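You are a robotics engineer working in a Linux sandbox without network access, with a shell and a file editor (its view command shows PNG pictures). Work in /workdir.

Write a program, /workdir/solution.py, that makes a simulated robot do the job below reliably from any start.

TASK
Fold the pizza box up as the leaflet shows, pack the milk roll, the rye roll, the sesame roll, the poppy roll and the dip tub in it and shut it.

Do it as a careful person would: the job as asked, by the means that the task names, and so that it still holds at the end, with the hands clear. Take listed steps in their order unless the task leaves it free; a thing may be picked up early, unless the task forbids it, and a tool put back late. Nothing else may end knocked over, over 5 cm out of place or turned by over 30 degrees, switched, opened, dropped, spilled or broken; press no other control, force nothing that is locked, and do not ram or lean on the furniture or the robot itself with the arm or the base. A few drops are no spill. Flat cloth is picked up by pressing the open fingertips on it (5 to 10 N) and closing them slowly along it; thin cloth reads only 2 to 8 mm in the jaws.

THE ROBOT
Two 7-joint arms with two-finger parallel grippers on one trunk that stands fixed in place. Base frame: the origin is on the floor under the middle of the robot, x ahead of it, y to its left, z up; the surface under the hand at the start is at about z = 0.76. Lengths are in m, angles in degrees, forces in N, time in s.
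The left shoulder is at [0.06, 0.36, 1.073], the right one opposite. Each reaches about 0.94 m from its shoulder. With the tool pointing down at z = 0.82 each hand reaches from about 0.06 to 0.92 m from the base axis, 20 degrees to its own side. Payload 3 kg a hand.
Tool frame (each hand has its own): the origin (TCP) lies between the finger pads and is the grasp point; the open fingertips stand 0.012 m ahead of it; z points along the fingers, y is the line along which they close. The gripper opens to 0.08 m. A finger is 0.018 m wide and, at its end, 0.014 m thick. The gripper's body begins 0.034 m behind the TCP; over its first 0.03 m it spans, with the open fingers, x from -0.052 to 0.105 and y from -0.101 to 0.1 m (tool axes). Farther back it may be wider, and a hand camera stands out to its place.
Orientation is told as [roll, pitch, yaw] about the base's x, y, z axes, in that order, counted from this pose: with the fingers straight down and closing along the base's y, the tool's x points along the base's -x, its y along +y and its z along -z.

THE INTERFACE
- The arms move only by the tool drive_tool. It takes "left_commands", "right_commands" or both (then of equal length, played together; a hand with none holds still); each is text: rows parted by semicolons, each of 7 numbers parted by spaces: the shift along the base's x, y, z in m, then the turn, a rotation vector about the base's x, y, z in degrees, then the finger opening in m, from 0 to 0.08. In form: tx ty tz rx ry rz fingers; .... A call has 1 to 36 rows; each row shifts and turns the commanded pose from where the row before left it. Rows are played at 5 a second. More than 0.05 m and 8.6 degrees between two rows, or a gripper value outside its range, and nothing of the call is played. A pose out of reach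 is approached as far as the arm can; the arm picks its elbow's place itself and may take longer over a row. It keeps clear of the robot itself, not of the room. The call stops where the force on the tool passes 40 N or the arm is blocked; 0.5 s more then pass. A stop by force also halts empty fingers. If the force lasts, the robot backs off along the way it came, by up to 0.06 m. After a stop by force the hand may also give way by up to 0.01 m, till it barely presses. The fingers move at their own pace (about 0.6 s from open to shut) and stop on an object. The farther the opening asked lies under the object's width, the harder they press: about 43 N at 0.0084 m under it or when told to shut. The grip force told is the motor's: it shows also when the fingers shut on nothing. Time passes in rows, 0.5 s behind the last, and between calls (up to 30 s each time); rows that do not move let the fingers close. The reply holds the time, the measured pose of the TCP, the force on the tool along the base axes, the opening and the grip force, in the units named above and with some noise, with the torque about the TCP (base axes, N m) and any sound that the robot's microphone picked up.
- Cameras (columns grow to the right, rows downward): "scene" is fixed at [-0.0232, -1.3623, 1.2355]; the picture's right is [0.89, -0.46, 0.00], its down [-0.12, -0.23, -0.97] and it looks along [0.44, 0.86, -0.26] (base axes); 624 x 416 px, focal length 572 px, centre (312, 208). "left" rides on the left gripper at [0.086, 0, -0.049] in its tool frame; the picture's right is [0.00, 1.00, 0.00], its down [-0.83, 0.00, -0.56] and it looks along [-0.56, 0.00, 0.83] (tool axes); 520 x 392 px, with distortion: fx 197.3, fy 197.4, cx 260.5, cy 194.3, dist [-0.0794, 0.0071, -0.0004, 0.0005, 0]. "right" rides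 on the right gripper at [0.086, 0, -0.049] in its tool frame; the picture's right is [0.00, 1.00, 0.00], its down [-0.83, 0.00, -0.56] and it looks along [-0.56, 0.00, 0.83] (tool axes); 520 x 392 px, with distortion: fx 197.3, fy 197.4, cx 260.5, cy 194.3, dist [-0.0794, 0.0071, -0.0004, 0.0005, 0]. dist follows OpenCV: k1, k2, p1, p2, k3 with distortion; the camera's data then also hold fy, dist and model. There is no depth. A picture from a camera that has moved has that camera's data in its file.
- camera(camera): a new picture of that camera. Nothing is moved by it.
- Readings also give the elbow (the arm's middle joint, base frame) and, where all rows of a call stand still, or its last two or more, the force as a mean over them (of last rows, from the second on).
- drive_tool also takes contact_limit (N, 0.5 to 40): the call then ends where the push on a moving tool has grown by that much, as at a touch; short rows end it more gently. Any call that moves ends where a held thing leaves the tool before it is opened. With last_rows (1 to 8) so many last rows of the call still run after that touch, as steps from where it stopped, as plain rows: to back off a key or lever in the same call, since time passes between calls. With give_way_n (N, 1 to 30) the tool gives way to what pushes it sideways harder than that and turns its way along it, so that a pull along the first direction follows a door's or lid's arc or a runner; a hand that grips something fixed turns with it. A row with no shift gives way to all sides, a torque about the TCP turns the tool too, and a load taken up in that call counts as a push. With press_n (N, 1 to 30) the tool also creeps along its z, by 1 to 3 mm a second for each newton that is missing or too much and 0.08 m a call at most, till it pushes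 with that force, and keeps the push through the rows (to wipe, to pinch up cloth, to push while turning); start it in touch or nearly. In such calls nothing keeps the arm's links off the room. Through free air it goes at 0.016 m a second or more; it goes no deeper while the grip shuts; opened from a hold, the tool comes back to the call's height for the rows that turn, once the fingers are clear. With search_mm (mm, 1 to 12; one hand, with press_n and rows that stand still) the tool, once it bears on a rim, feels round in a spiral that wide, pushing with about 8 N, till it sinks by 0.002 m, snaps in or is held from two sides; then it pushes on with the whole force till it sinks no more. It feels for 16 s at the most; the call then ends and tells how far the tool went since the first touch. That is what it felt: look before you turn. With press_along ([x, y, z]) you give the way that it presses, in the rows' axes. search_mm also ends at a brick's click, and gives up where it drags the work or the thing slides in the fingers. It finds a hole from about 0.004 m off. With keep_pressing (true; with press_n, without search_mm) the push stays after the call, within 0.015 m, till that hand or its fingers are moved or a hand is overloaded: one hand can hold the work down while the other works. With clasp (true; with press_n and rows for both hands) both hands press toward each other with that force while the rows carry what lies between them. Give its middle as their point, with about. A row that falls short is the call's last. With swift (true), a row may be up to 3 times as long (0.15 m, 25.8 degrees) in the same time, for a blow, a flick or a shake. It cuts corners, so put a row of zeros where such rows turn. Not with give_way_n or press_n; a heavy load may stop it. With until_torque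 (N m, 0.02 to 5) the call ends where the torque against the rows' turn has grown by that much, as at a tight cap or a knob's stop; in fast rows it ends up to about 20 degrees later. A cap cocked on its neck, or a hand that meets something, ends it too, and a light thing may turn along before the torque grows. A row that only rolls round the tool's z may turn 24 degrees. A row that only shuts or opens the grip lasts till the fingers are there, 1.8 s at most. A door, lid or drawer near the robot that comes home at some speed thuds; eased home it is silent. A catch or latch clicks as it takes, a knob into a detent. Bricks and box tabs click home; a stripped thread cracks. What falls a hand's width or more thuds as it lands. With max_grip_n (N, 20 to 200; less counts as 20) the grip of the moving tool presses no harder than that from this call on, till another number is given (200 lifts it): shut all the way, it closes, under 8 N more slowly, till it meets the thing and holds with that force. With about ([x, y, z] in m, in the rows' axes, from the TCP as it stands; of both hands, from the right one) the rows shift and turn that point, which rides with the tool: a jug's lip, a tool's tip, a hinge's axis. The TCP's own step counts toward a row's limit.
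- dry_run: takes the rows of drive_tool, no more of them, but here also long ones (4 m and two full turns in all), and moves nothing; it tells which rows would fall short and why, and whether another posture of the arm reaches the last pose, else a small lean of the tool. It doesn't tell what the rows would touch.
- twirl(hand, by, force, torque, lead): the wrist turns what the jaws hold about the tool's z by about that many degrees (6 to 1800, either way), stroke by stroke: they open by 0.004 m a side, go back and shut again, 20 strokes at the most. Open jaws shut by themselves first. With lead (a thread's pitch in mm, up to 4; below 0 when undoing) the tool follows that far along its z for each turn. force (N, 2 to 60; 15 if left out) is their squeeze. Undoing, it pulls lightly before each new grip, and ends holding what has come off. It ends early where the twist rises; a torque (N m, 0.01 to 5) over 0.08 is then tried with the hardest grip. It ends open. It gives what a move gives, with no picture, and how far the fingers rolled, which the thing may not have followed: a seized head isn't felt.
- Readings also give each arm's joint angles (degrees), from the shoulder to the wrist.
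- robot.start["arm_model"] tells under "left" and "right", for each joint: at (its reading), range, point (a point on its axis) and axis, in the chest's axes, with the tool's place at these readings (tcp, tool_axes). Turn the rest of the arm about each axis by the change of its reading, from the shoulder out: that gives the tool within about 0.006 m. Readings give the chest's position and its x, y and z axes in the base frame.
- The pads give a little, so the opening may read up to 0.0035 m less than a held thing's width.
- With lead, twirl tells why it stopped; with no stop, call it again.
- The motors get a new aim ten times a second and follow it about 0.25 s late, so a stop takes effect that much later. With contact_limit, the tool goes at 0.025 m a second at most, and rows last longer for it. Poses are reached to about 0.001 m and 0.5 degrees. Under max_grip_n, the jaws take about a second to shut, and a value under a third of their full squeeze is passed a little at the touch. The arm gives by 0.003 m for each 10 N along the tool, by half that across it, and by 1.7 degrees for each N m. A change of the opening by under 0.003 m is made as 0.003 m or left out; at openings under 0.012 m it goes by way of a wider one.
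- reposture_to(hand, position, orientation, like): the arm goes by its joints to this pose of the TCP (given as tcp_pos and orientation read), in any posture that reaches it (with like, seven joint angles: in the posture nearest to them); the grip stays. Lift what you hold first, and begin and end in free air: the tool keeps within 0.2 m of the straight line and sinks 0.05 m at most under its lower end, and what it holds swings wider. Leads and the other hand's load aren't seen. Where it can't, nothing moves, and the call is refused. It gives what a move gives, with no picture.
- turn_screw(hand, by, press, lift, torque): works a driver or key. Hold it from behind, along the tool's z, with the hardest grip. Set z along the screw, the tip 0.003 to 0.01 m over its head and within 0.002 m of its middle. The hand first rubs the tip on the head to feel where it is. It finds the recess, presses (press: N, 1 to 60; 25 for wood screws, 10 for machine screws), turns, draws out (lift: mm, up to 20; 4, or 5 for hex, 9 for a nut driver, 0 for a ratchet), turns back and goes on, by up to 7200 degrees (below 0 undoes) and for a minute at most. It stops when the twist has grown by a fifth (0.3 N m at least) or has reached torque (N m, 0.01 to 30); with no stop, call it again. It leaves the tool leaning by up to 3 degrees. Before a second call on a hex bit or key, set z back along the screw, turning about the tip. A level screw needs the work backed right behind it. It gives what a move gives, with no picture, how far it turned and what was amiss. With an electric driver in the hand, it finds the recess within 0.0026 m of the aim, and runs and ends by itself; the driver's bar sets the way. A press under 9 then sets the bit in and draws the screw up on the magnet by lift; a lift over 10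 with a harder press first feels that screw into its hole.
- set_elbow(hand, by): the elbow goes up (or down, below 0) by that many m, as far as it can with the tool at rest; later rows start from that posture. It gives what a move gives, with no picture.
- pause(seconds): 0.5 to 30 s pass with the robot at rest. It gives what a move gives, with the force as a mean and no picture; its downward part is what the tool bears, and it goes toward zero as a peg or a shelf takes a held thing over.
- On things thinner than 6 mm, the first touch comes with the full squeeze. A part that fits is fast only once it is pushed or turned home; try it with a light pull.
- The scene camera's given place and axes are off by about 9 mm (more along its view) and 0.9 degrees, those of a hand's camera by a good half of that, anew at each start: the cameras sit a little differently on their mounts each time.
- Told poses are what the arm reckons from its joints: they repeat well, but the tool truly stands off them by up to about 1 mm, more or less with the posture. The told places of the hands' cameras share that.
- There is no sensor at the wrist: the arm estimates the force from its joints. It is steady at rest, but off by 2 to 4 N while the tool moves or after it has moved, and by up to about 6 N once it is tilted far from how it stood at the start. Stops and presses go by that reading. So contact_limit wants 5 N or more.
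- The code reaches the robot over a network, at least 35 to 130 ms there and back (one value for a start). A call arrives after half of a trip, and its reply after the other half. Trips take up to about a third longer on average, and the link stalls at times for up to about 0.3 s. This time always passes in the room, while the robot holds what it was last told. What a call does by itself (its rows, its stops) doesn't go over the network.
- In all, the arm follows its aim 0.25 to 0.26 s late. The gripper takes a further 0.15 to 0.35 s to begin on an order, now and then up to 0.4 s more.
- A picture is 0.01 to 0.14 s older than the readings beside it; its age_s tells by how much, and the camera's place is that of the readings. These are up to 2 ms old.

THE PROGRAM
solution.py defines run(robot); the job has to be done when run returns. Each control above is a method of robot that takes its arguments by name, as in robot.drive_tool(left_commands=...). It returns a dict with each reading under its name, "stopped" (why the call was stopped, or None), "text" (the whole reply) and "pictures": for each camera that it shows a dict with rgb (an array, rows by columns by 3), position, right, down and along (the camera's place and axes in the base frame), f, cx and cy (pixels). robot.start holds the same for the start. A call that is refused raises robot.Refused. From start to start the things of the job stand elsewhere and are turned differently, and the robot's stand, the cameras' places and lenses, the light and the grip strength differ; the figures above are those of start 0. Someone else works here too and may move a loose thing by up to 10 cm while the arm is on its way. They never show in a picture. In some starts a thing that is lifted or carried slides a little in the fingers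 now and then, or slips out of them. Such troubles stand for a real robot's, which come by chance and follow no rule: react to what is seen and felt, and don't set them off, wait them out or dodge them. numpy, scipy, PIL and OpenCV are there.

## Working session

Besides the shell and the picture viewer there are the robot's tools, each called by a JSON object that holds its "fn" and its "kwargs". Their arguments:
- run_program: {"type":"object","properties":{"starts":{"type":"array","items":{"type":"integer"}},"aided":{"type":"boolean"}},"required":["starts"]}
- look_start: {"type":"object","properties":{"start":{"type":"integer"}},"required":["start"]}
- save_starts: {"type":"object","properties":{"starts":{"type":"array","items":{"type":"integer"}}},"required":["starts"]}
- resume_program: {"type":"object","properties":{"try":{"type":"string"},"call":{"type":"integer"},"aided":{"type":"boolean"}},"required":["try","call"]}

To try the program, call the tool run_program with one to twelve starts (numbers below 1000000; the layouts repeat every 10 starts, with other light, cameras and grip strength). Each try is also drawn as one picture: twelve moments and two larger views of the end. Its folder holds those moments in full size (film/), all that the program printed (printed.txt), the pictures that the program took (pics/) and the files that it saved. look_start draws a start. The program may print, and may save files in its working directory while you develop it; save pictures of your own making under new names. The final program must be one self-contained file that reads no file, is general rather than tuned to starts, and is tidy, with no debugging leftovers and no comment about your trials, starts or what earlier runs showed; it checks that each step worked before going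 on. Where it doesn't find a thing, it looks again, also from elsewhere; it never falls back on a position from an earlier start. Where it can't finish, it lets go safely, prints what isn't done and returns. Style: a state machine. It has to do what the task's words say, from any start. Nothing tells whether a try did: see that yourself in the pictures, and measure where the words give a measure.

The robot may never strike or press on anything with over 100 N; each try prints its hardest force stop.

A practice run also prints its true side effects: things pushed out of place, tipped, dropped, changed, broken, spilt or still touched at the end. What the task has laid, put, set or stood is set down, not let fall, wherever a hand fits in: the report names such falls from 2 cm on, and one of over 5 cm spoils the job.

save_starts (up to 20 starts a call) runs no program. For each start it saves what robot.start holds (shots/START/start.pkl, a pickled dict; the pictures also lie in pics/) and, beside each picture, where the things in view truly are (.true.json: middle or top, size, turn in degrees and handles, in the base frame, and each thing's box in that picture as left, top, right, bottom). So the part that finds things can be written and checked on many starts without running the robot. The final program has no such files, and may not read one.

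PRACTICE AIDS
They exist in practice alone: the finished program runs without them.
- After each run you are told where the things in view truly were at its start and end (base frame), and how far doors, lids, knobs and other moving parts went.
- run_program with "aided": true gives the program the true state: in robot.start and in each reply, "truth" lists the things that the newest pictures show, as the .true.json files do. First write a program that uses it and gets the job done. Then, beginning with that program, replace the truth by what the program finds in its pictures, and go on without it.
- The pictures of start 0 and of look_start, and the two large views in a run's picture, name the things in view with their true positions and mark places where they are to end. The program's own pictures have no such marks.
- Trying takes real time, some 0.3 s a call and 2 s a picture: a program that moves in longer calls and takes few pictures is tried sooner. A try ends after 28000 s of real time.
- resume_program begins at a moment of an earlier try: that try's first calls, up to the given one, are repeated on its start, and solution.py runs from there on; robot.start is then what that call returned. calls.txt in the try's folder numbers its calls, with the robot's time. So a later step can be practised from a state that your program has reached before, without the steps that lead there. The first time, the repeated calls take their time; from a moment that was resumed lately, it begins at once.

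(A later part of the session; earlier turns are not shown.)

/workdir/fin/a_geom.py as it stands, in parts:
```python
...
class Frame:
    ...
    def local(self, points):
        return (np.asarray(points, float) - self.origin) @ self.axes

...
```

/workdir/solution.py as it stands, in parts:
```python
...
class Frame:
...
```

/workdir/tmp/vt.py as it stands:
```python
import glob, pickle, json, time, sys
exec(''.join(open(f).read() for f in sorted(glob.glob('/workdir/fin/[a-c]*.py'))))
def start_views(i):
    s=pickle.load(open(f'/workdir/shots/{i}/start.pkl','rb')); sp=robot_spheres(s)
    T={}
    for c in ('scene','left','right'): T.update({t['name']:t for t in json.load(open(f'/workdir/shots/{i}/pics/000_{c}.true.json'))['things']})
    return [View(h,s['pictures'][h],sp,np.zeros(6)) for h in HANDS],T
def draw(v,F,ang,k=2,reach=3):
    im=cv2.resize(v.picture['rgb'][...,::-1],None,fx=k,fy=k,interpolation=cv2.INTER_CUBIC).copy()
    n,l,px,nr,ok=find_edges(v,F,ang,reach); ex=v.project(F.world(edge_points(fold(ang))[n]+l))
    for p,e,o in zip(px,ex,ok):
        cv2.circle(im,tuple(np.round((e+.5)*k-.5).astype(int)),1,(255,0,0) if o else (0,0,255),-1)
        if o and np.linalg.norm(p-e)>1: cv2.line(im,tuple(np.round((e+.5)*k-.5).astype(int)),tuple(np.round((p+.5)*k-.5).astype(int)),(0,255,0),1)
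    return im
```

View /workdir/tmp/v.png

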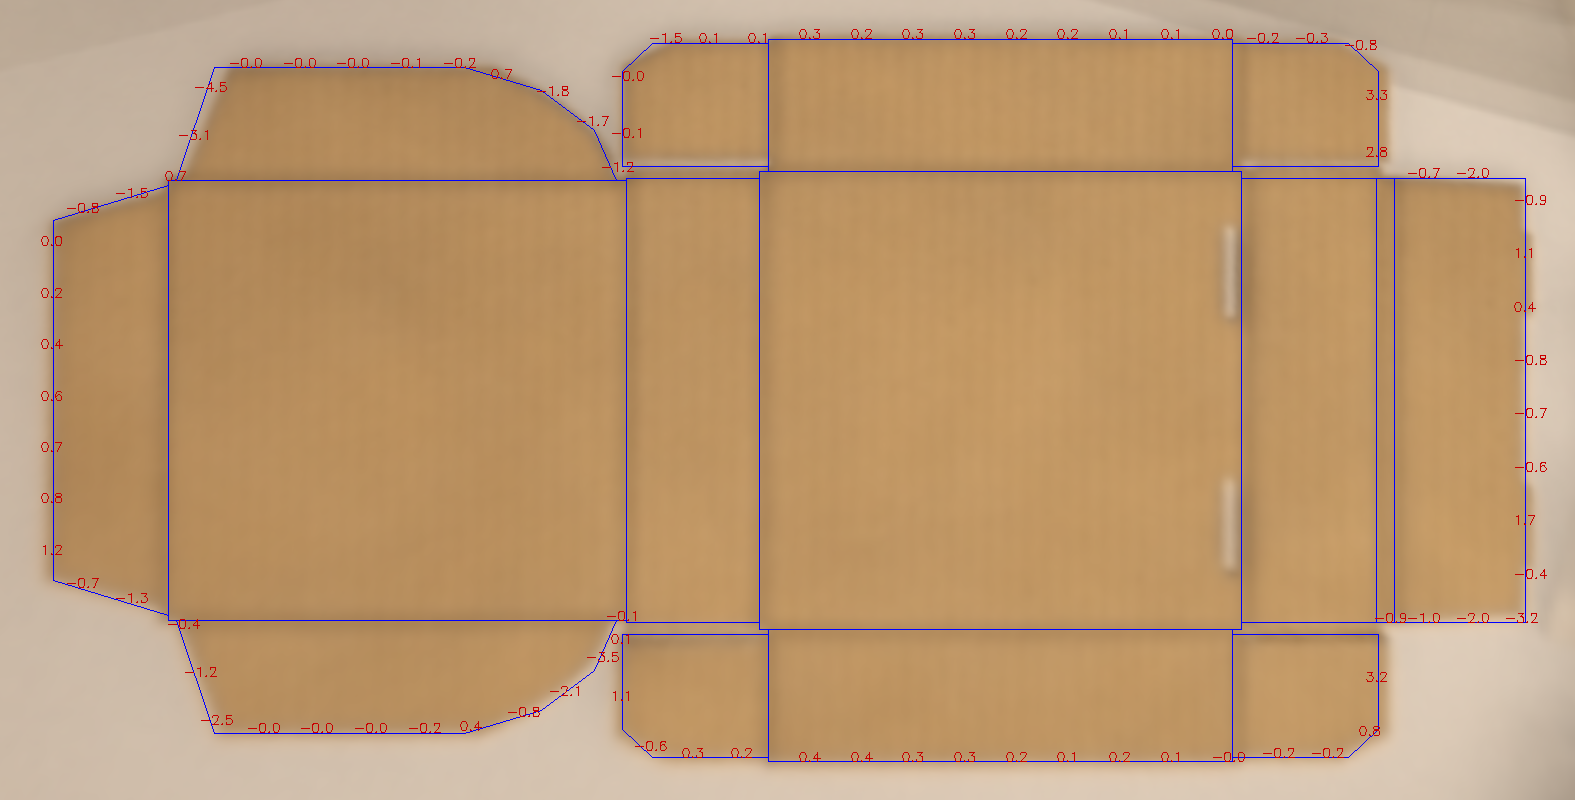

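```bash
cd /workdir; for r in 027 028 029 030 031 032 033 034; do echo "== $r"; sed -n '/^def run/,$p' runs/${r}_start7/solution.py; done; grep -rh "out of reach" runs/*/printed.txt | cut -c1-420 | sort -u | head -5; python - <<'E'
exec(open('/workdir/tmp/vt.py').read())
D={}
for i in range(20):
    V,T=start_views(i); b=T['pizza box']; ks=[k for k in T if 'pivot' in T[k]]
    A=np.array([T[k]['pivot'][:2] for k in ks]); th=b['yaw']+180
    f=np.array(T['pizza box lid flap']['centre'][:2])-T['pizza box inner wall']['centre'][:2] if 'pizza box lid flap' in T and 'pizza box inner wall' in T else None
    if f is None: continue
    F=Frame(*b['centre'][:2],np.degrees(np.arctan2(f[0],-f[1])))
    for k in ks: D.setdefault(k,[]).append(np.r_[F.local(T[k]['pivot'])[:2],F.local(T[k]['centre'])[:2]])
for k,v in D.items(): print(k,len(v),np.round(np.mean(v,0)*1e3,1))
E
```

```text
== 027
def run(robot):
    b = Bot(robot)
    F = look(b, 'near done')
    b.hold(L, F.pose((-0.005, 0.1, 0.003), 0, w=0.08))
    side(b, F, R_, 'left side', b.ang['left side'])
    F = look(b, 'far done')
    ear(b, F, R_, 1, -1, 90); ear(b, F, R_, -1, -1, 90)
== 028
def run(robot):
    b = Bot(robot)
    F = look(b, 'start', ALL)
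    b.go(R_, b.up(R_, 0.88), F.pose((0, -0.2, 0.12), 180, w=0.08))
    b.release(L); b.go(L, b.up(L, 0.88), F.pose((-0.05, 0.17, 0.12), -90, w=0.0))
    F = look(b, 'back ears')
    b.hold(R_, F.pose((0, -0.112, 0.003), 180, w=0.08))
    ear(b, F, L, 1, 1, -90); ear(b, F, L, -1, 1, -90)
    F = look(b, 'front ears', ALL)
    b.go(L, b.up(L, 0.92))
    F = front_up(b, F)
    F = roll(b, F)
== 029
def run(robot):
    b = Bot(robot)
    F = look(b, 'start', ALL)
    b.go(R_, b.up(R_, 0.88), F.pose((0, -0.2, 0.12), 90, w=0.08))
    b.release(L); b.go(L, b.up(L, 0.88), F.pose((-0.05, 0.17, 0.12), -90, w=0.0))
    F = look(b, 'back ears')
    b.hold(R_, F.pose((0, -0.16, 0.003), 90, w=0.08))
    ear(b, F, L, 1, 1, -90); ear(b, F, L, -1, 1, -90)
    F = look(b, 'front ears', ALL)
    b.go(L, b.up(L, 0.92))
    F = front_up(b, F)
    F = roll(b, F)
== 030
def run(robot):
    b = Bot(robot)
    F = look(b, 'start', ALL)
    b.go(L, b.up(L, 0.92), F.pose((-0.12, 0.17, 0.15), -180, w=0.0))
    b.release(R_); b.go(R_, b.up(R_, 0.87))
    b.hold(R_, F.pose((0, -0.1, 0.003), 180, w=0.08))
    F = look(b, 'held', ALL)
    F = front_up(b, F)
    F = roll(b, F)
== 031
def run(robot):
    b = Bot(robot)
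    F = look(b, 'start', ALL)
    nudge(b, F, L, -1, 0.06); nudge(b, F, L, 1, 0.06); F = look(b, 'nudged', ALL)
    b.go(L, b.up(L, 0.92), F.pose((-0.12, 0.17, 0.15), -180, w=0.0))
    b.release(R_); b.go(R_, b.up(R_, 0.87))
    b.hold(R_, F.pose((0, -0.122, 0.003), 180, w=0.08))
    F = look(b, 'held', ALL)
    F = front_up(b, F)
    F = roll(b, F, b.ang['front wall'] if b.ang['front wall'] < 60 else 36)
== 032
def run(robot):
    b = Bot(robot)
    F = look(b, 'start', ALL)
    def st(tag): look(b, tag + ' w %.4f f %.0f' % (b.last['left_gripper_width'], b.last['left_finger_force']), (L,))
    b.go(L, F.pose((0, 0.099 - 0.033 / 2, 0.016), -180, w=0.033), step=0.003); st('low')
    for w in (0.026, 0.02, 0.014, 0.0, 0.0, 0.024, 0.0):
        q = F.pose((0, 0.099 - max(min(w, b.last['left_gripper_width']), b.last['left_gripper_width'] - 0.004) / 2, 0.016), -180, w=w); b.go(L, q, q, q); st('')
    for ly in (5, 10, 15, 0):
        q = F.pose((0, 0.098, 0.016), -180, ly=ly, w=0.0, on=(0, -b.last['left_gripper_width'] / 2, 0)); b.go(L, q, q, turn=2); st('lean %d' % ly)
    b.go(L, *[b.cmd[L].moved(0, 0.04)] * 4); look(b, 'open', ALL)
== 033
def run(robot):
    b = Bot(robot)
    F = look(b, 'start', ALL)
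    F = roll(b, F, 36)
    b.go(L, F.pose((-0.05, 0.25, 0.15), -90, w=0.0))
    b.release(R_); grip_side(b, F)
    F = carry(b, F, Frame(0.40 + 0.265, F.o[1] + 0.0, -90))
    hold_lid(b, F, R_); wing(b, F, L)
    b.release(R_); b.go(R_, b.up(R_, 0.88), F.pose((0.16, -0.3, 0.1), 180, w=0.0)); F = look(b, 'left done', ALL)
    hold_lid(b, F, L); wing(b, F, R_)
    b.release(L); b.go(L, b.up(L, 0.88), F.pose((-0.12, -0.38, 0.12), -90, w=0.0)); F = look(b, 'right done', ALL)
    hold_lid(b, F, R_); flap(b, F)
== 034
def run(robot):
    b = Bot(robot)
    F = look(b, 'start', ALL)
    b.cmd[L].w = 0.0; seat(b, F); b.go(L, b.up(L, 0.92, 0.016))
    b.go(L, F.pose((-0.05, 0.25, 0.15), -90, w=0.0))
    b.release(R_); grip_side(b, F)
    F = carry(b, F, Frame(0.40 + 0.265, F.o[1] + 0.0, -90))
    hold_lid(b, F, R_); wing(b, F, L)
    b.release(R_); b.go(R_, b.up(R_, 0.88), F.pose((0.16, -0.3, 0.1), 180, w=0.0)); F = look(b, 'left done', ALL)
    hold_lid(b, F, L); wing(b, F, R_)
    b.release(L); b.go(L, b.up(L, 0.88), F.pose((-0.12, -0.38, 0.12), -90, w=0.0)); F = look(b, 'right done', ALL)
    hold_lid(b, F, R_); flap(b, F)
    if 'out of reach' in s.last['text']: raise RuntimeError([l[:300] for l in s.last['text'].split('\n') if 'out of reach' in l])
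OFF left 101 [46.2, 19.3, 2.6, 123.9, -1.6, 36.7, 38.2] [0.2 0.2 0.4] ['left hand out of reach, approached as far as the arm can: row 17 (row 17: the arm would meet the other arm; short by 0.005 m and 3.0 degrees)']
OFF left 179 [45.6, 26.5, 6.3, 116.3, -5.0, 37.5, 54.6] [-0.1 -0.6  0.4] ['left hand out of reach, approached as far as the arm can: row 2 (row 2: the arm would meet the other arm; short by 0.007 m and 0.0 degrees)']
OFF left 96 [46.3, 15.9, 6.8, 129.6, -3.6, 34.4, 36.9] [ 0.8 -0.5  0.1] ['left hand out of reach, approached as far as the arm can: row 18 (row 18: the arm would meet the other arm; short by 0.011 m and 8.0 degrees)']
RuntimeError: ['left hand out of reach, approached as far as the arm can: row 2 (row 2: joint 6, 7 at its end (1 is at the shoulder); short by 0.007 m and 3.0 degrees)']
```

```bash
cd /workdir; python - <<'E'
exec(open('/workdir/tmp/vt.py').read())
D={}
for i in range(20):
    V,T=start_views(i); b=T['pizza box']; ks=[k for k in T if 'pivot' in T[k]]
    F=Frame(*b['centre'][:2],b['yaw']+180)
    for k in ks: D.setdefault(k,[]).append(np.r_[F.local(T[k]['pivot'])[:2],F.local(T[k]['centre'])[:2]])
for k,v in D.items(): print(k,len(v),np.round(np.mean(v,0)*1e3,1))
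E
for r in 022 026 027 029 031 033 034 040; do echo "== $r"; cut -c1-170 runs/${r}_start7/printed.txt | grep -v '^  J' | head -24; done
```

```text
pizza box back wall 18 [   0.2  -96.6    0.4 -123.5]
pizza box right side 19 [ -91.6   -0.3 -118.2   -0.5]
pizza box right back ear 17 [-118.6  -93.7 -117.7 -122.9]
pizza box left side 15 [ 91.4   0.4 118.3   0.2]
pizza box left back ear 11 [ 119.3  -92.8  118.8 -122.2]
pizza box front wall 17 [ -0.3  96.5  -0.4 123.3]
pizza box lid 6 [   0.4 -149.7    0.8 -241.5]
pizza box right front ear 14 [-119.    93.  -118.2  122.3]
pizza box right lid wing 4 [ -86.8 -241.6 -107.6 -245.1]
pizza box wall top 13 [ -0.6 149.3  -0.5 153.2]
pizza box left front ear 6 [118.   93.6 117.4 123.1]
pizza box inner wall 7 [-1.000e-01  1.565e+02 -0.000e+00  1.826e+02]
pizza box left lid wing 1 [  87.6 -241.4  108.9 -245. ]
== 022
start t0 (0.5860, -0.1512, 9.3) tilt 0  FL [0 0 0] FR [0 0 0]
placed t16 (0.4516, -0.1554, 0.9) tilt 0  FL [0 0 0] FR [-1  0 -2]
tilted t29 (0.4984, -0.1540, 1.0) tilt 59 ls=51 rs=6 bw=22 FL [-5  0 -2] FR [-4 -2 23]
down t36 (0.4614, -0.1546, 0.2) tilt 0 ls=23 bw=3 FL [1 1 1] FR [-1  0 -2]
near over t46 (0.4652, -0.1530, -0.8) tilt 0 rs=135 ls=23 bw=2 rbe=-3 FL [-3  0  8] FR [-1  2 22]
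near done t54 (0.4648, -0.1534, -0.7) tilt 0 ls=23 rs=69 bw=2 FL [-1  0  0] FR [-2 -1  0]
far over t69 (0.4646, -0.1552, -0.9) tilt 0 ls=136 lbe=-2 rs=69 lfe=-2 FL [-5  5 23] FR [4 0 5]
far done t72 (0.4654, -0.1554, -0.9) tilt 0 rs=69 ls=69 FL [-4  4 22] FR [-2 -1 -1]
ear over t88 (0.4654, -0.1554, -0.9) tilt 0 lbe=137 ls=72 rs=69 FL [-5  5 23] FR [ 0 -2  0]
ear over t100 (0.4656, -0.1556, -1.0) tilt 0 rbe=137 rs=70 lbe=70 FL [-5  3 22] FR [ 0 -3  0]
back ears t108 (0.4654, -0.1554, -0.9) tilt 0 rbe=71 rs=63 lid=-2 FL [-1 -1  1] FR [ 0  0 -1]
ear over t122 (0.4654, -0.1554, -0.9) tilt 0 lfe=135 lbe=70 rbe=71 ls=72 rs=63 FL [-2  3  2] FR [-4  0 23]
ear over t133 (0.4654, -0.1554, -0.9) tilt 0 rfe=140 rbe=71 lbe=70 rs=69 ls=64 lfe=70 FL [0 3 1] FR [-3  0 23]
front ears t137 (0.4654, -0.1554, -0.9) tilt 0 lbe=70 rbe=71 rfe=72 ls=64 rs=64 lfe=70 FL [-1 -1  1] FR [-3  0 22]
front 30 t146 (0.4678, -0.1546, -1.8) tilt 2 bw=2 rbe=71 lbe=70 rfe=72 iw=2 wt=3 fw=15 rs=77 ls=64 FL [-3  0 -4] FR [-1  0 23]
front 60 t148 (0.4686, -0.1553, -2.0) tilt 2 bw=2 rfe=72 rbe=71 lbe=70 iw=3 wt=4 fw=50 rs=69 FL [-2  2 -3] FR [ 1  1 21]
front 80 t150 (0.4686, -0.1553, -2.0) tilt 1 rfe=83 lbe=70 rbe=71 iw=4 wt=5 fw=77 rs=65 FL [-3  3 -3] FR [ 1 -2 23]
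front 95 t152 (0.4681, -0.1553, -1.9) tilt 0 rfe=107 lbe=70 rbe=71 iw=3 wt=5 fw=97 rs=65 FL [ 0  5 -1] FR [ 2  1 23]
front rel t156 (0.4683, -0.1554, -1.8) tilt 0 lbe=70 rbe=71 ls=64 rs=65 rfe=72 FL [0 0 0] FR [ 2  0 21]
== 026
start t0 (0.5860, -0.1512, 9.3) tilt 0  FL [0 0 0] FR [0 0 0]
placed t16 (0.4511, -0.1559, 1.1) tilt 0  FL [0 1 0] FR [-1  0 -2]
tilted t30 (0.4988, -0.1542, 1.1) tilt 59 ls=51 rs=6 bw=23 FL [-6  0 -1] FR [-6 -3 26]
down t38 (0.4612, -0.1550, 0.8) tilt 0 ls=24 bw=4 FL [ 1 -2  1] FR [-1  1 -2]
right side pressed t56 (0.4656, -0.1543, -0.2) tilt 0 rfe=-53 rs=155 rbe=-59 FL [-6  4 27] FR [-1  1 20]
near done t65 (0.4644, -0.1548, -0.1) tilt 0 rfe=-26 ls=24 rs=88 FL [-2 -2  1] FR [-3 -1 -1]
STOPPED stopped in row 8 (right hand): the force on the tool passed its limit at 40 N (the readings are from after the stop); the commande
STOPPED stopped in row 4 (right hand): the force on the tool passed its limit at 40 N (the readings are from after the stop); the commande
left side pressed t83 (0.4646, -0.1554, -0.2) tilt 0 ls=24 rfe=-26 rs=88 FL [ 0 -1  2] FR [-2 -2 30]
STOPPED stopped in row 2 (right hand): the force on the tool passed its limit at 40 N (the readings are from after the stop); the commande
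far done t85 (0.4592, -0.1542, -1.9) tilt 0 rfe=-26 ls=24 rs=88 bw=2 FL [ 0 -1  0] FR [-2  0 -2]
ear over t93 (0.4554, -0.1542, -2.8) tilt 0 ls=21 rfe=-26 rs=88 bw=3 FL [-1  0  1] FR [-2 -1  0]
ear rel t98 (0.4554, -0.1542, -2.8) tilt 0 rfe=-26 rs=88 ls=21 bw=3 FL [-1  0  0] FR [-2  0 -1]
ear over t110 (0.5116, -0.1366, 6.8) tilt 0 rfe=-26 rbe=-22 rs=88 bw=3 ls=21 FL [-1 -1  1] FR [ 1 -1 -1]
ear rel t114 (0.5152, -0.1396, 8.2) tilt 0 rfe=-26 rs=88 rbe=-22 ls=21 bw=3 FL [0 0 0] FR [ 0  0 -2]
back ears t119 (0.5151, -0.1397, 8.2) tilt 0 rbe=-22 rfe=-26 rs=88 bw=3 FL [-1  0 -1] FR [-1  0  0]
ear over t137 (0.5162, -0.1394, 8.2) tilt 0 ls=20 rbe=-22 rs=88 FL [-2 -1  1] FR [-7 -2 24]
ear rel t142 (0.5162, -0.1394, 8.2) tilt 0 rbe=-22 ls=20 rs=88 FL [0 1 0] FR [-5 -1 22]
OFF left 101 [46.2, 19.3, 2.6, 123.9, -1.6, 36.7, 38.2] [0.2 0.2 0.4] ['left hand out of reach, approached as far as the arm can: row 17 (row 17: the arm would meet the o
OFF left 101 [31.9, 26.1, 16.0, 113.8, -10.8, 41.6, -52.0] [0.7 2.  1.6] []
ear over t152 (0.5166, -0.1394, 8.2) tilt 0 rbe=-22 rs=88 rfe=-26 ls=20 FL [1 2 2] FR [-5 -1 23]
OFF left 101 [36.4, 22.3, 9.2, 119.2, -5.5, 38.8, -14.9] [ 1.2 -0.6  1.1] []
OFF left 101 [35.2, 13.9, 10.6, 117.1, -3.3, 49.3, -16.5] [-0.7 -0.7 -0.2] []
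ear rel t157 (0.5168, -0.1394, 8.2) tilt 0 rbe=-22 rs=88 ls=20 rfe=-26 FL [-1 -1  0] FR [-5 -1 23]
== 027
near done t65 (0.4644, -0.1548, -0.1) tilt 0 rfe=-26 ls=24 rs=88 FL [-1 -2  1] FR [-2 -1 -1]
left side pressed t89 (0.4636, -0.1566, -0.9) tilt 0 lbe=-55 ls=156 lfe=-63 bw=2 rfe=-26 rs=88 FL [-3  2 20] FR [-2 -3 30]
far done t92 (0.4636, -0.1566, -0.9) tilt 0 rfe=-26 lbe=-28 ls=90 lfe=-32 rs=88 bw=2 FL [-3  2 20] FR [ 0  1 -2]
ear over t101 (0.4618, -0.1578, -1.9) tilt 0 lbe=161 ls=88 rfe=-26 lfe=-32 rs=88 FL [-3  1 19] FR [-1  0 -2]
ear rel t106 (0.4618, -0.1578, -1.9) tilt 0 lbe=87 rfe=-26 lfe=-32 ls=86 rs=88 FL [-2  1 19] FR [ 0  0 -1]
ear over t118 (0.4652, -0.1576, -0.9) tilt 0 rbe=162 rs=86 rfe=-26 lfe=-32 ls=86 FL [-1  0 19] FR [ 1 -1 -2]
ear rel t122 (0.4652, -0.1576, -0.9) tilt 0 rbe=89 rfe=-26 lfe=-32 rs=85 ls=86 FL [ 0  0 18] FR [ 0  0 -1]
== 029
start t123 (0.4650, -0.1576, -0.9) tilt 0 rbe=89 rfe=-26 lfe=-32 rs=85 ls=86 lbe=87 FL [-1  0 19] FR [ 0 -1 -2]
back ears t130 (0.4640, -0.1563, -0.8) tilt 0 rfe=-26 lbe=87 rbe=89 lfe=-32 FL [ 0 -2  0] FR [-1  0 -1]
ear over t146 (0.4622, -0.1558, 0.0) tilt 0 lfe=163 ls=85 lbe=86 rbe=89 rs=85 rfe=-26 FL [-3  2  0] FR [-5  0 23]
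ear rel t150 (0.4624, -0.1558, 0.1) tilt 0 lfe=87 lbe=86 rbe=89 ls=84 rs=85 FL [ 0 -1 -1] FR [-4  0 21]
ear over t162 (0.4644, -0.1556, -0.2) tilt 0 rfe=163 rs=84 lbe=86 rbe=89 lfe=87 ls=84 FL [0 0 1] FR [-3  1 23]
ear rel t166 (0.4644, -0.1556, -0.2) tilt 0 rfe=86 lbe=86 rbe=89 rs=83 lfe=87 ls=84 FL [-1  0  0] FR [-3  0 22]
front ears t166 (0.4644, -0.1556, -0.2) tilt 0 rfe=86 lbe=86 rbe=89 rs=83 FL [-1  0  0] FR [-3  0 22]
front 30 t177 (0.4644, -0.1567, -0.2) tilt 7 bw=7 lbe=86 rbe=89 rfe=86 ls=84 FL [-1 -1 -1] FR [-2  0 22]
front 60 t179 (0.4647, -0.1610, -0.2) tilt 18 bw=13 lid=5 lbe=86 rbe=89 rfe=86 fw=2 FL [-2  2 -2] FR [-2  0 22]
front 80 t181 (0.4657, -0.1627, -0.2) tilt 15 bw=15 rfe=86 lbe=86 rbe=88 fw=53 FL [-1  5  2] FR [ 1 -9 20]
front 95 t183 (0.4659, -0.1626, -0.3) tilt 14 rfe=88 bw=14 lbe=86 rbe=88 fw=83 rs=83 FL [-1  3  1] FR [ 1 -8 20]
front rel t187 (0.4663, -0.1587, -0.9) tilt 2 bw=2 lbe=86 rbe=88 rfe=87 ls=84 FL [0 0 0] FR [ 0 -6 20]
up t192 (0.4660, -0.1587, -0.8) tilt 0 lbe=86 rbe=88 rfe=86 fw=29 lfe=87 FL [0 2 1] FR [ 0 -5 20]
f15 t193 (0.4660, -0.1587, -0.8) tilt 0 rfe=86 lbe=86 rbe=88 fw=29 lfe=87 FL [-1  2  2] FR [ 0 -5 21]
f30 t195 (0.4661, -0.1585, -0.7) tilt 0 rfe=86 fw=29 lbe=86 rbe=88 lfe=87 rs=83 FL [0 1 2] FR [ 1 -5 20]
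f45 t197 (0.4661, -0.1585, -0.7) tilt 0 rfe=86 fw=29 lbe=86 rbe=88 lfe=87 rs=83 FL [1 0 3] FR [ 0 -5 20]
f60 t200 (0.4662, -0.1582, -0.8) tilt 0 rfe=86 fw=29 lfe=87 lbe=86 rbe=88 rs=83 ls=84 FL [-1  0  2] FR [ 0 -5 20]
f60 tight t202 (0.4662, -0.1582, -0.8) tilt 0 rfe=86 fw=29 lfe=87 lbe=86 rbe=88 rs=83 ls=84 FL [-1  1  1] FR [ 0 -5 21]
f70 w0.0352 t203 (0.4662, -0.1582, -0.8) tilt 0 rfe=86 fw=29 lfe=87 lbe=86 rbe=88 rs=83 ls=84 FL [-1 -1  2] FR [ 0 -4 20]
f80 w0.0241 t205 (0.4662, -0.1582, -0.8) tilt 0 fw=29 rfe=86 lfe=87 lbe=86 rbe=88 rs=83 ls=84 FL [ 0 -1  2] FR [ 0 -4 20]
f86 w0.0148 t208 (0.4661, -0.1583, -0.8) tilt 0 fw=29 rfe=86 lfe=87 lbe=86 rbe=88 rs=83 FL [ 0 -2  1] FR [ 0 -4 20]
f90 w0.0107 t210 (0.4661, -0.1583, -0.8) tilt 0 fw=29 rfe=86 lfe=87 lbe=86 rbe=88 rs=83 FL [ 0 -1  1] FR [ 0 -4 20]
shut w0.0000 t212 (0.4661, -0.1583, -0.8) tilt 0 fw=29 rfe=86 lfe=87 lbe=86 rbe=88 rs=83 FL [ 0 -1  2] FR [ 0 -4 20]
open t215 (0.4661, -0.1583, -0.8) tilt 0 fw=21 rfe=86 lfe=87 lbe=86 rbe=88 rs=83 FL [-1 -1  2] FR [ 0 -4 20]
== 031
start t166 (0.4644, -0.1556, -0.2) tilt 0 rfe=86 lbe=86 rbe=89 rs=83 FL [-2  0  0] FR [-3  1 22]
nudged t181 (0.4644, -0.1556, -0.2) tilt 0 lbe=86 rbe=89 lfe=87 ls=91 rs=89 FL [0 0 0] FR [-3  0 22]
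held t192 (0.4644, -0.1559, -0.3) tilt 0 lbe=86 rbe=89 ls=91 rs=89 rfe=86 FL [0 0 1] FR [-6 -2 22]
front top t202 (0.4672, -0.1554, -1.0) tilt 4 bw=4 rfe=89 lbe=86 rbe=89 iw=3 wt=4 fw=87 rs=88 ls=90 lfe=89 FL [-2  3 -1] FR [-3  0 24]
front rel t206 (0.4672, -0.1551, -1.2) tilt 0 lbe=86 rbe=89 ls=90 rs=88 FL [ 0  0 -1] FR [ 0  0 19]
up t213 (0.4671, -0.1553, -1.1) tilt 1 iw=3 wt=4 lbe=86 rbe=89 fw=89 lfe=90 rfe=90 ls=90 FL [-1  2  0] FR [-1  1 21]
f60 t216 (0.4671, -0.1553, -1.1) tilt 1 iw=13 wt=44 lbe=86 fw=90 rbe=89 lfe=90 rfe=90 ls=90 FL [-1  4  2] FR [-1  0 21]
f90 t218 (0.4672, -0.1552, -1.1) tilt 0 iw=13 wt=68 fw=90 lbe=86 rbe=89 lfe=90 rfe=90 ls=90 rs=88 FL [1 0 4] FR [-1  0 20]
f112 t220 (0.4672, -0.1552, -1.1) tilt 0 wt=87 iw=11 fw=89 lbe=86 lfe=90 rbe=89 rfe=90 ls=90 rs=89 FL [-1  0  5] FR [-1  0 20]
dz 0.008 t221 (0.4672, -0.1552, -1.1) tilt 0 wt=97 iw=12 fw=90 lbe=86 lfe=90 rfe=90 rbe=89 ls=90 rs=90 FL [-2  0  7] FR [-1  0 20]
dz 0.016 t222 (0.4672, -0.1552, -1.1) tilt 0 wt=98 iw=22 fw=90 lfe=90 lbe=86 rfe=90 rbe=89 ls=90 rs=90 FL [0 0 8] FR [-1 -1 21]
dz 0.022 t224 (0.4672, -0.1552, -1.1) tilt 0 iw=31 wt=98 fw=90 lfe=90 rfe=90 lbe=86 rbe=89 ls=90 rs=90 FL [ 0 -2  7] FR [-2  0 21]
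w 0.0333 f 4 t226 (0.4672, -0.1554, -1.0) tilt 0 iw=36 wt=98 fw=90 lfe=90 rfe=90 lbe=86 rbe=89 ls=90 rs=90 FL [-2  1  6] FR [-1  0 20]
w 0.0244 f 6 t228 (0.4672, -0.1558, -1.1) tilt 0 wt=98 iw=49 fw=90 lfe=90 lbe=86 rbe=89 ls=90 rs=90 FL [0 1 7] FR [-2 -2 20]
w 0.0181 f 12 t230 (0.4672, -0.1556, -1.0) tilt 0 wt=96 iw=63 fw=89 lfe=90 lbe=86 rbe=89 ls=90 rs=90 FL [-2  0  4] FR [-1 -2 20]
w 0.0178 f 23 t231 (0.4670, -0.1556, -1.0) tilt 0 wt=96 iw=65 fw=89 lfe=90 lbe=86 rbe=89 ls=90 rs=90 FL [ 1 -5  3] FR [-1 -2 20]
w 0.0166 f 42 t233 (0.4668, -0.1556, -1.0) tilt 0 wt=92 iw=70 fw=89 lfe=90 lbe=86 rbe=89 ls=90 rs=90 FL [ 0 -6  3] FR [-1 -2 20]
open t235 (0.4668, -0.1556, -1.0) tilt 0 wt=80 iw=62 fw=87 lfe=89 lbe=86 rbe=89 ls=90 rs=90 rfe=89 FL [-2 -2  3] FR [-1 -2 20]
away t237 (0.4668, -0.1556, -1.0) tilt 0 lbe=86 rbe=89 iw=40 wt=57 fw=52 lfe=87 rfe=87 ls=90 rs=89 FL [ 0  0 -1] FR [-2 -3 21]
== 033
start t206 (0.4672, -0.1551, -1.2) tilt 0 lbe=86 rbe=89 ls=90 rs=88 rfe=86 FL [ 0  0 -1] FR [-1  0 20]
f112 t218 (0.4672, -0.1552, -1.1) tilt 0 wt=88 iw=11 fw=88 lbe=86 rbe=89 lfe=90 rfe=90 ls=90 rs=89 FL [ 1 -2  4] FR [-1  0 20]
shut w 0.0089 t224 (0.4670, -0.1554, -1.0) tilt 0 iw=110 fw=90 wt=70 lfe=90 rfe=90 lbe=86 rbe=89 ls=90 rs=90 FL [-2  2 11] FR [ 0  0 19]
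palm t226 (0.4668, -0.1554, -1.0) tilt 0 fw=90 iw=109 wt=70 lfe=90 rfe=90 lbe=86 rbe=89 ls=90 rs=89 FL [-2  0  7] FR [ 0  0 19]
pressed z 0.0122 t228 (0.4670, -0.1554, -1.0) tilt 0 fw=90 iw=109 wt=69 lfe=90 rfe=90 lbe=86 rbe=89 ls=90 rs=89 FL [-5  3 17] FR [ 0 -1 19]
away t230 (0.4670, -0.1554, -1.0) tilt 0 lbe=86 rbe=89 wt=70 iw=109 fw=90 lfe=90 rfe=90 ls=90 rs=89 FL [ 0 -1 -2] FR [ 0  0 19]
grip 0.0026
carried t248 (0.6656, -0.1554, -90.2) tilt 0 ls=90 lbe=86 wt=70 iw=108 bw=2 fw=90 rbe=89 rs=89 lfe=90 FL [-1 -1  1] FR [-1  0 -2]
solution.py:158: RuntimeWarning: divide by zero encountered in divide
  t = ((X - panel.o) @ panel.n + CARD / 2) / -(way @ panel.n); inside = panel.covers(X + t[:, None] * way)
solution.py:158: RuntimeWarning: invalid value encountered in multiply
  t = ((X - panel.o) @ panel.n + CARD / 2) / -(way @ panel.n); inside = panel.covers(X + t[:, None] * way)
solution.py:159: RuntimeWarning: invalid value encountered in multiply
  return F.pose(at + ((t[inside] if inside.any() else t).max() + gap) * way, yaw, lx, ly, w)
Traceback (most recent call last):
  File "solution.py", line 303, in run
    hold_lid(b, F, R_); wing(b, F, L)
                        ~~~~^^^^^^^^^
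  File "solution.py", line 278, in wing
    b.over(h, at(0, 0.15, 0.012)); joints(b)
== 034
start t224 (0.4672, -0.1554, -1.0) tilt 0 iw=110 fw=90 wt=70 lfe=90 rfe=90 lbe=86 rbe=89 ls=90 rs=90 FL [-2  2 11] FR [ 0  0 19]
lean 10 t226 (0.4672, -0.1554, -1.0) tilt 0 iw=112 fw=90 wt=68 lfe=90 rfe=90 lbe=86 rbe=89 ls=90 rs=89 FL [-1  4 16] FR [ 0 -1 20]
lean 5 t228 (0.4672, -0.1554, -1.0) tilt 0 iw=105 fw=90 wt=76 lfe=90 rfe=90 lbe=86 rbe=89 ls=90 rs=89 FL [-3  3 15] FR [ 0 -1 19]
lean 2 t230 (0.4672, -0.1554, -1.0) tilt 0 iw=101 fw=90 wt=79 lfe=90 rfe=90 lbe=86 rbe=89 ls=90 rs=89 FL [ 0 -1 14] FR [ 0 -1 20]
SOUND heard: click, click
lean 0 t231 (0.4672, -0.1554, -1.0) tilt 0 iw=100 fw=90 wt=80 lfe=90 rfe=90 lbe=86 rbe=89 ls=90 rs=89 FL [-2 -1 13] FR [ 0 -1 19]
opened t233 (0.4670, -0.1554, -1.0) tilt 0 iw=99 fw=90 wt=80 lfe=90 rfe=90 lbe=86 rbe=89 ls=90 rs=89 FL [-1 -1 -1] FR [-1 -1 20]
pressed t237 (0.4672, -0.1554, -1.0) tilt 0 fw=90 iw=92 wt=87 lfe=90 rfe=90 lbe=86 rbe=89 ls=90 rs=89 FL [-8  4 18] FR [ 0 -1 19]
grip 0.0026
carried t257 (0.6652, -0.1556, -90.1) tilt 0 ls=90 lbe=86 lfe=90 wt=88 iw=92 bw=2 fw=90 rbe=89 rs=89 FL [-1 -1  0] FR [-1  1 -1]
wing 80 t271 (0.6652, -0.1548, -90.0) tilt 2 rlw=72 lbe=86 rbe=89 ls=90 rs=89 lfe=90 iw=92 wt=88 fw=90 FL [ 1  7 -1] FR [-5 -4 23]
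wing top t281 (0.6656, -0.1548, -89.9) tilt 1 rlw=167 lbe=86 rbe=89 ls=90 rs=89 lfe=90 iw=92 wt=88 fw=90 FL [-1  4  7] FR [-4 -3 23]
wing pressed t284 (0.6656, -0.1548, -89.9) tilt 2 rlw=172 lbe=86 rbe=89 ls=90 rs=89 lfe=90 iw=92 wt=88 fw=90 FL [-3  6 18] FR [-4 -4 22]
wing rel t286 (0.6656, -0.1548, -89.9) tilt 2 rlw=97 lbe=86 rbe=89 ls=90 rs=89 lfe=90 iw=92 wt=88 fw=90 FL [-1 -1  0] FR [-4 -3 23]
nudged 100 t290 (0.6656, -0.1548, -89.9) tilt 1 rlw=97 lbe=86 rbe=89 ls=90 rs=89 lfe=90 iw=92 wt=88 fw=90 FL [1 0 1] FR [-4 -4 23]
nudged 110 t293 (0.6658, -0.1548, -90.0) tilt 1 rlw=97 lbe=86 rbe=89 ls=90 rs=89 lfe=90 iw=92 wt=88 fw=90 FL [-1 -1  0] FR [-4 -3 23]
nudged 120 t297 (0.6658, -0.1548, -90.0) tilt 1 rlw=97 lbe=86 rbe=89 ls=90 rs=89 lfe=90 iw=92 wt=88 fw=90 FL [-1 -1  0] FR [-4 -3 23]
left done t301 (0.6649, -0.1553, -90.0) tilt 0 rlw=97 rbe=89 bw=2 lbe=86 rs=89 ls=90 wt=88 iw=92 FL [0 1 0] FR [-2  1 -1]
Traceback (most recent call last):
  File "solution.py", line 323, in run
== 040
start t257 (0.6653, -0.1556, -90.2) tilt 0 ls=90 lbe=86 lfe=90 wt=88 iw=92 bw=2 fw=90 rbe=89 FL [-1 -1  1] FR [-1  2 -1]
grip 0.0026
P1 t268 (0.6396, -0.1496, -90.2) tilt 0 ls=90 lfe=90 iw=92 wt=88 fw=90 lbe=86 rs=89 bw=2 FL [-1 -2  1] FR [-1  0  4]
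at wing t277 (0.6396, -0.1497, -90.2) tilt 0 ls=90 lfe=90 iw=92 wt=88 fw=90 lid=-2 lbe=86 FL [0 2 0] FR [-2  0  1]
pinched 0.0026 t279 (0.6396, -0.1493, -90.3) tilt 1 rlw=22 ls=91 lfe=90 iw=92 wt=88 fw=90 lbe=86 FL [2 0 1] FR [-2  1  0]
lid up t284 (0.6422, -0.1487, -92.0) tilt 0 rlw=16 ls=91 lfe=90 iw=92 wt=88 fw=90 lid=6 lbe=89 rbe=89 FL [-2  2  0] FR [0 0 0]
lid rel t289 (0.6396, -0.1496, -90.2) tilt 0 ls=90 lfe=90 rlw=7 iw=92 wt=88 fw=90 lbe=87 rs=89 bw=27 FL [1 1 0] FR [-1  0  0]
at flap t294 (0.6692, -0.1498, -105.0) tilt 0 ls=90 lfe=90 iw=92 wt=88 fw=90 rlw=7 lbe=87 rs=89 bw=27 FL [0 2 0] FR [-1  0 -2]
flap top t302 (0.6697, -0.1503, -104.9) tilt 0 ls=90 lfe=90 lf=99 rlw=7 iw=92 wt=87 lbe=86 rs=89 FL [-3  3  3] FR [ 0  0 -2]
flap rel t308 (0.6690, -0.1498, -105.1) tilt 0 ls=90 lfe=90 iw=92 wt=87 lbe=86 rlw=7 lf=50 rs=89 bw=27 fw=90 FL [1 0 0] FR [-1  1 -2]
at wing t313 (0.5992, -0.1498, -90.1) tilt 0 rlw=7 ls=90 lfe=90 iw=92 wt=87 fw=90 lf=50 lbe=86 FL [1 2 0] FR [-2  0 -1]
wing top t322 (0.5996, -0.1497, -90.2) tilt 0 rlw=109 ls=90 lfe=90 lf=50 iw=92 wt=87 fw=90 lbe=86 FL [-2  1  4] FR [ 0  1 -1]
wing rel t328 (0.5992, -0.1498, -90.1) tilt 0 ls=90 lfe=90 rlw=56 iw=92 wt=87 fw=90 lbe=86 lf=50 FL [ 0 -1  0] FR [-1  0  0]
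grip 0.0026
at wing t343 (0.5988, -0.1498, -90.0) tilt 0 rs=90 iw=92 fw=90 wt=87 lf=50 rbe=89 lfe=90 ls=90 bw=26 lbe=86 FL [-1  1  2] FR [-3  3 -2]
wing top t353 (0.5993, -0.1496, -89.8) tilt 0 llw=109 rs=90 lf=50 iw=92 fw=90 wt=87 rbe=89 rlw=56 lbe=86 FL [-1  0  0] FR [-2 -2  1]
wing rel t358 (0.5990, -0.1492, -90.0) tilt 0 rs=90 llw=56 iw=92 fw=90 wt=87 rbe=89 lf=50 ls=90 bw=25 lbe=86 rlw=56 FL [0 0 0] FR [-1  3 -2]
end t358 (0.5991, -0.1493, -90.0) tilt 0 rs=90 llw=56 iw=92 fw=90 wt=87 rbe=89 lf=50 ls=90 rfe=90 FL [0 0 0] FR [-1  3 -2]
```

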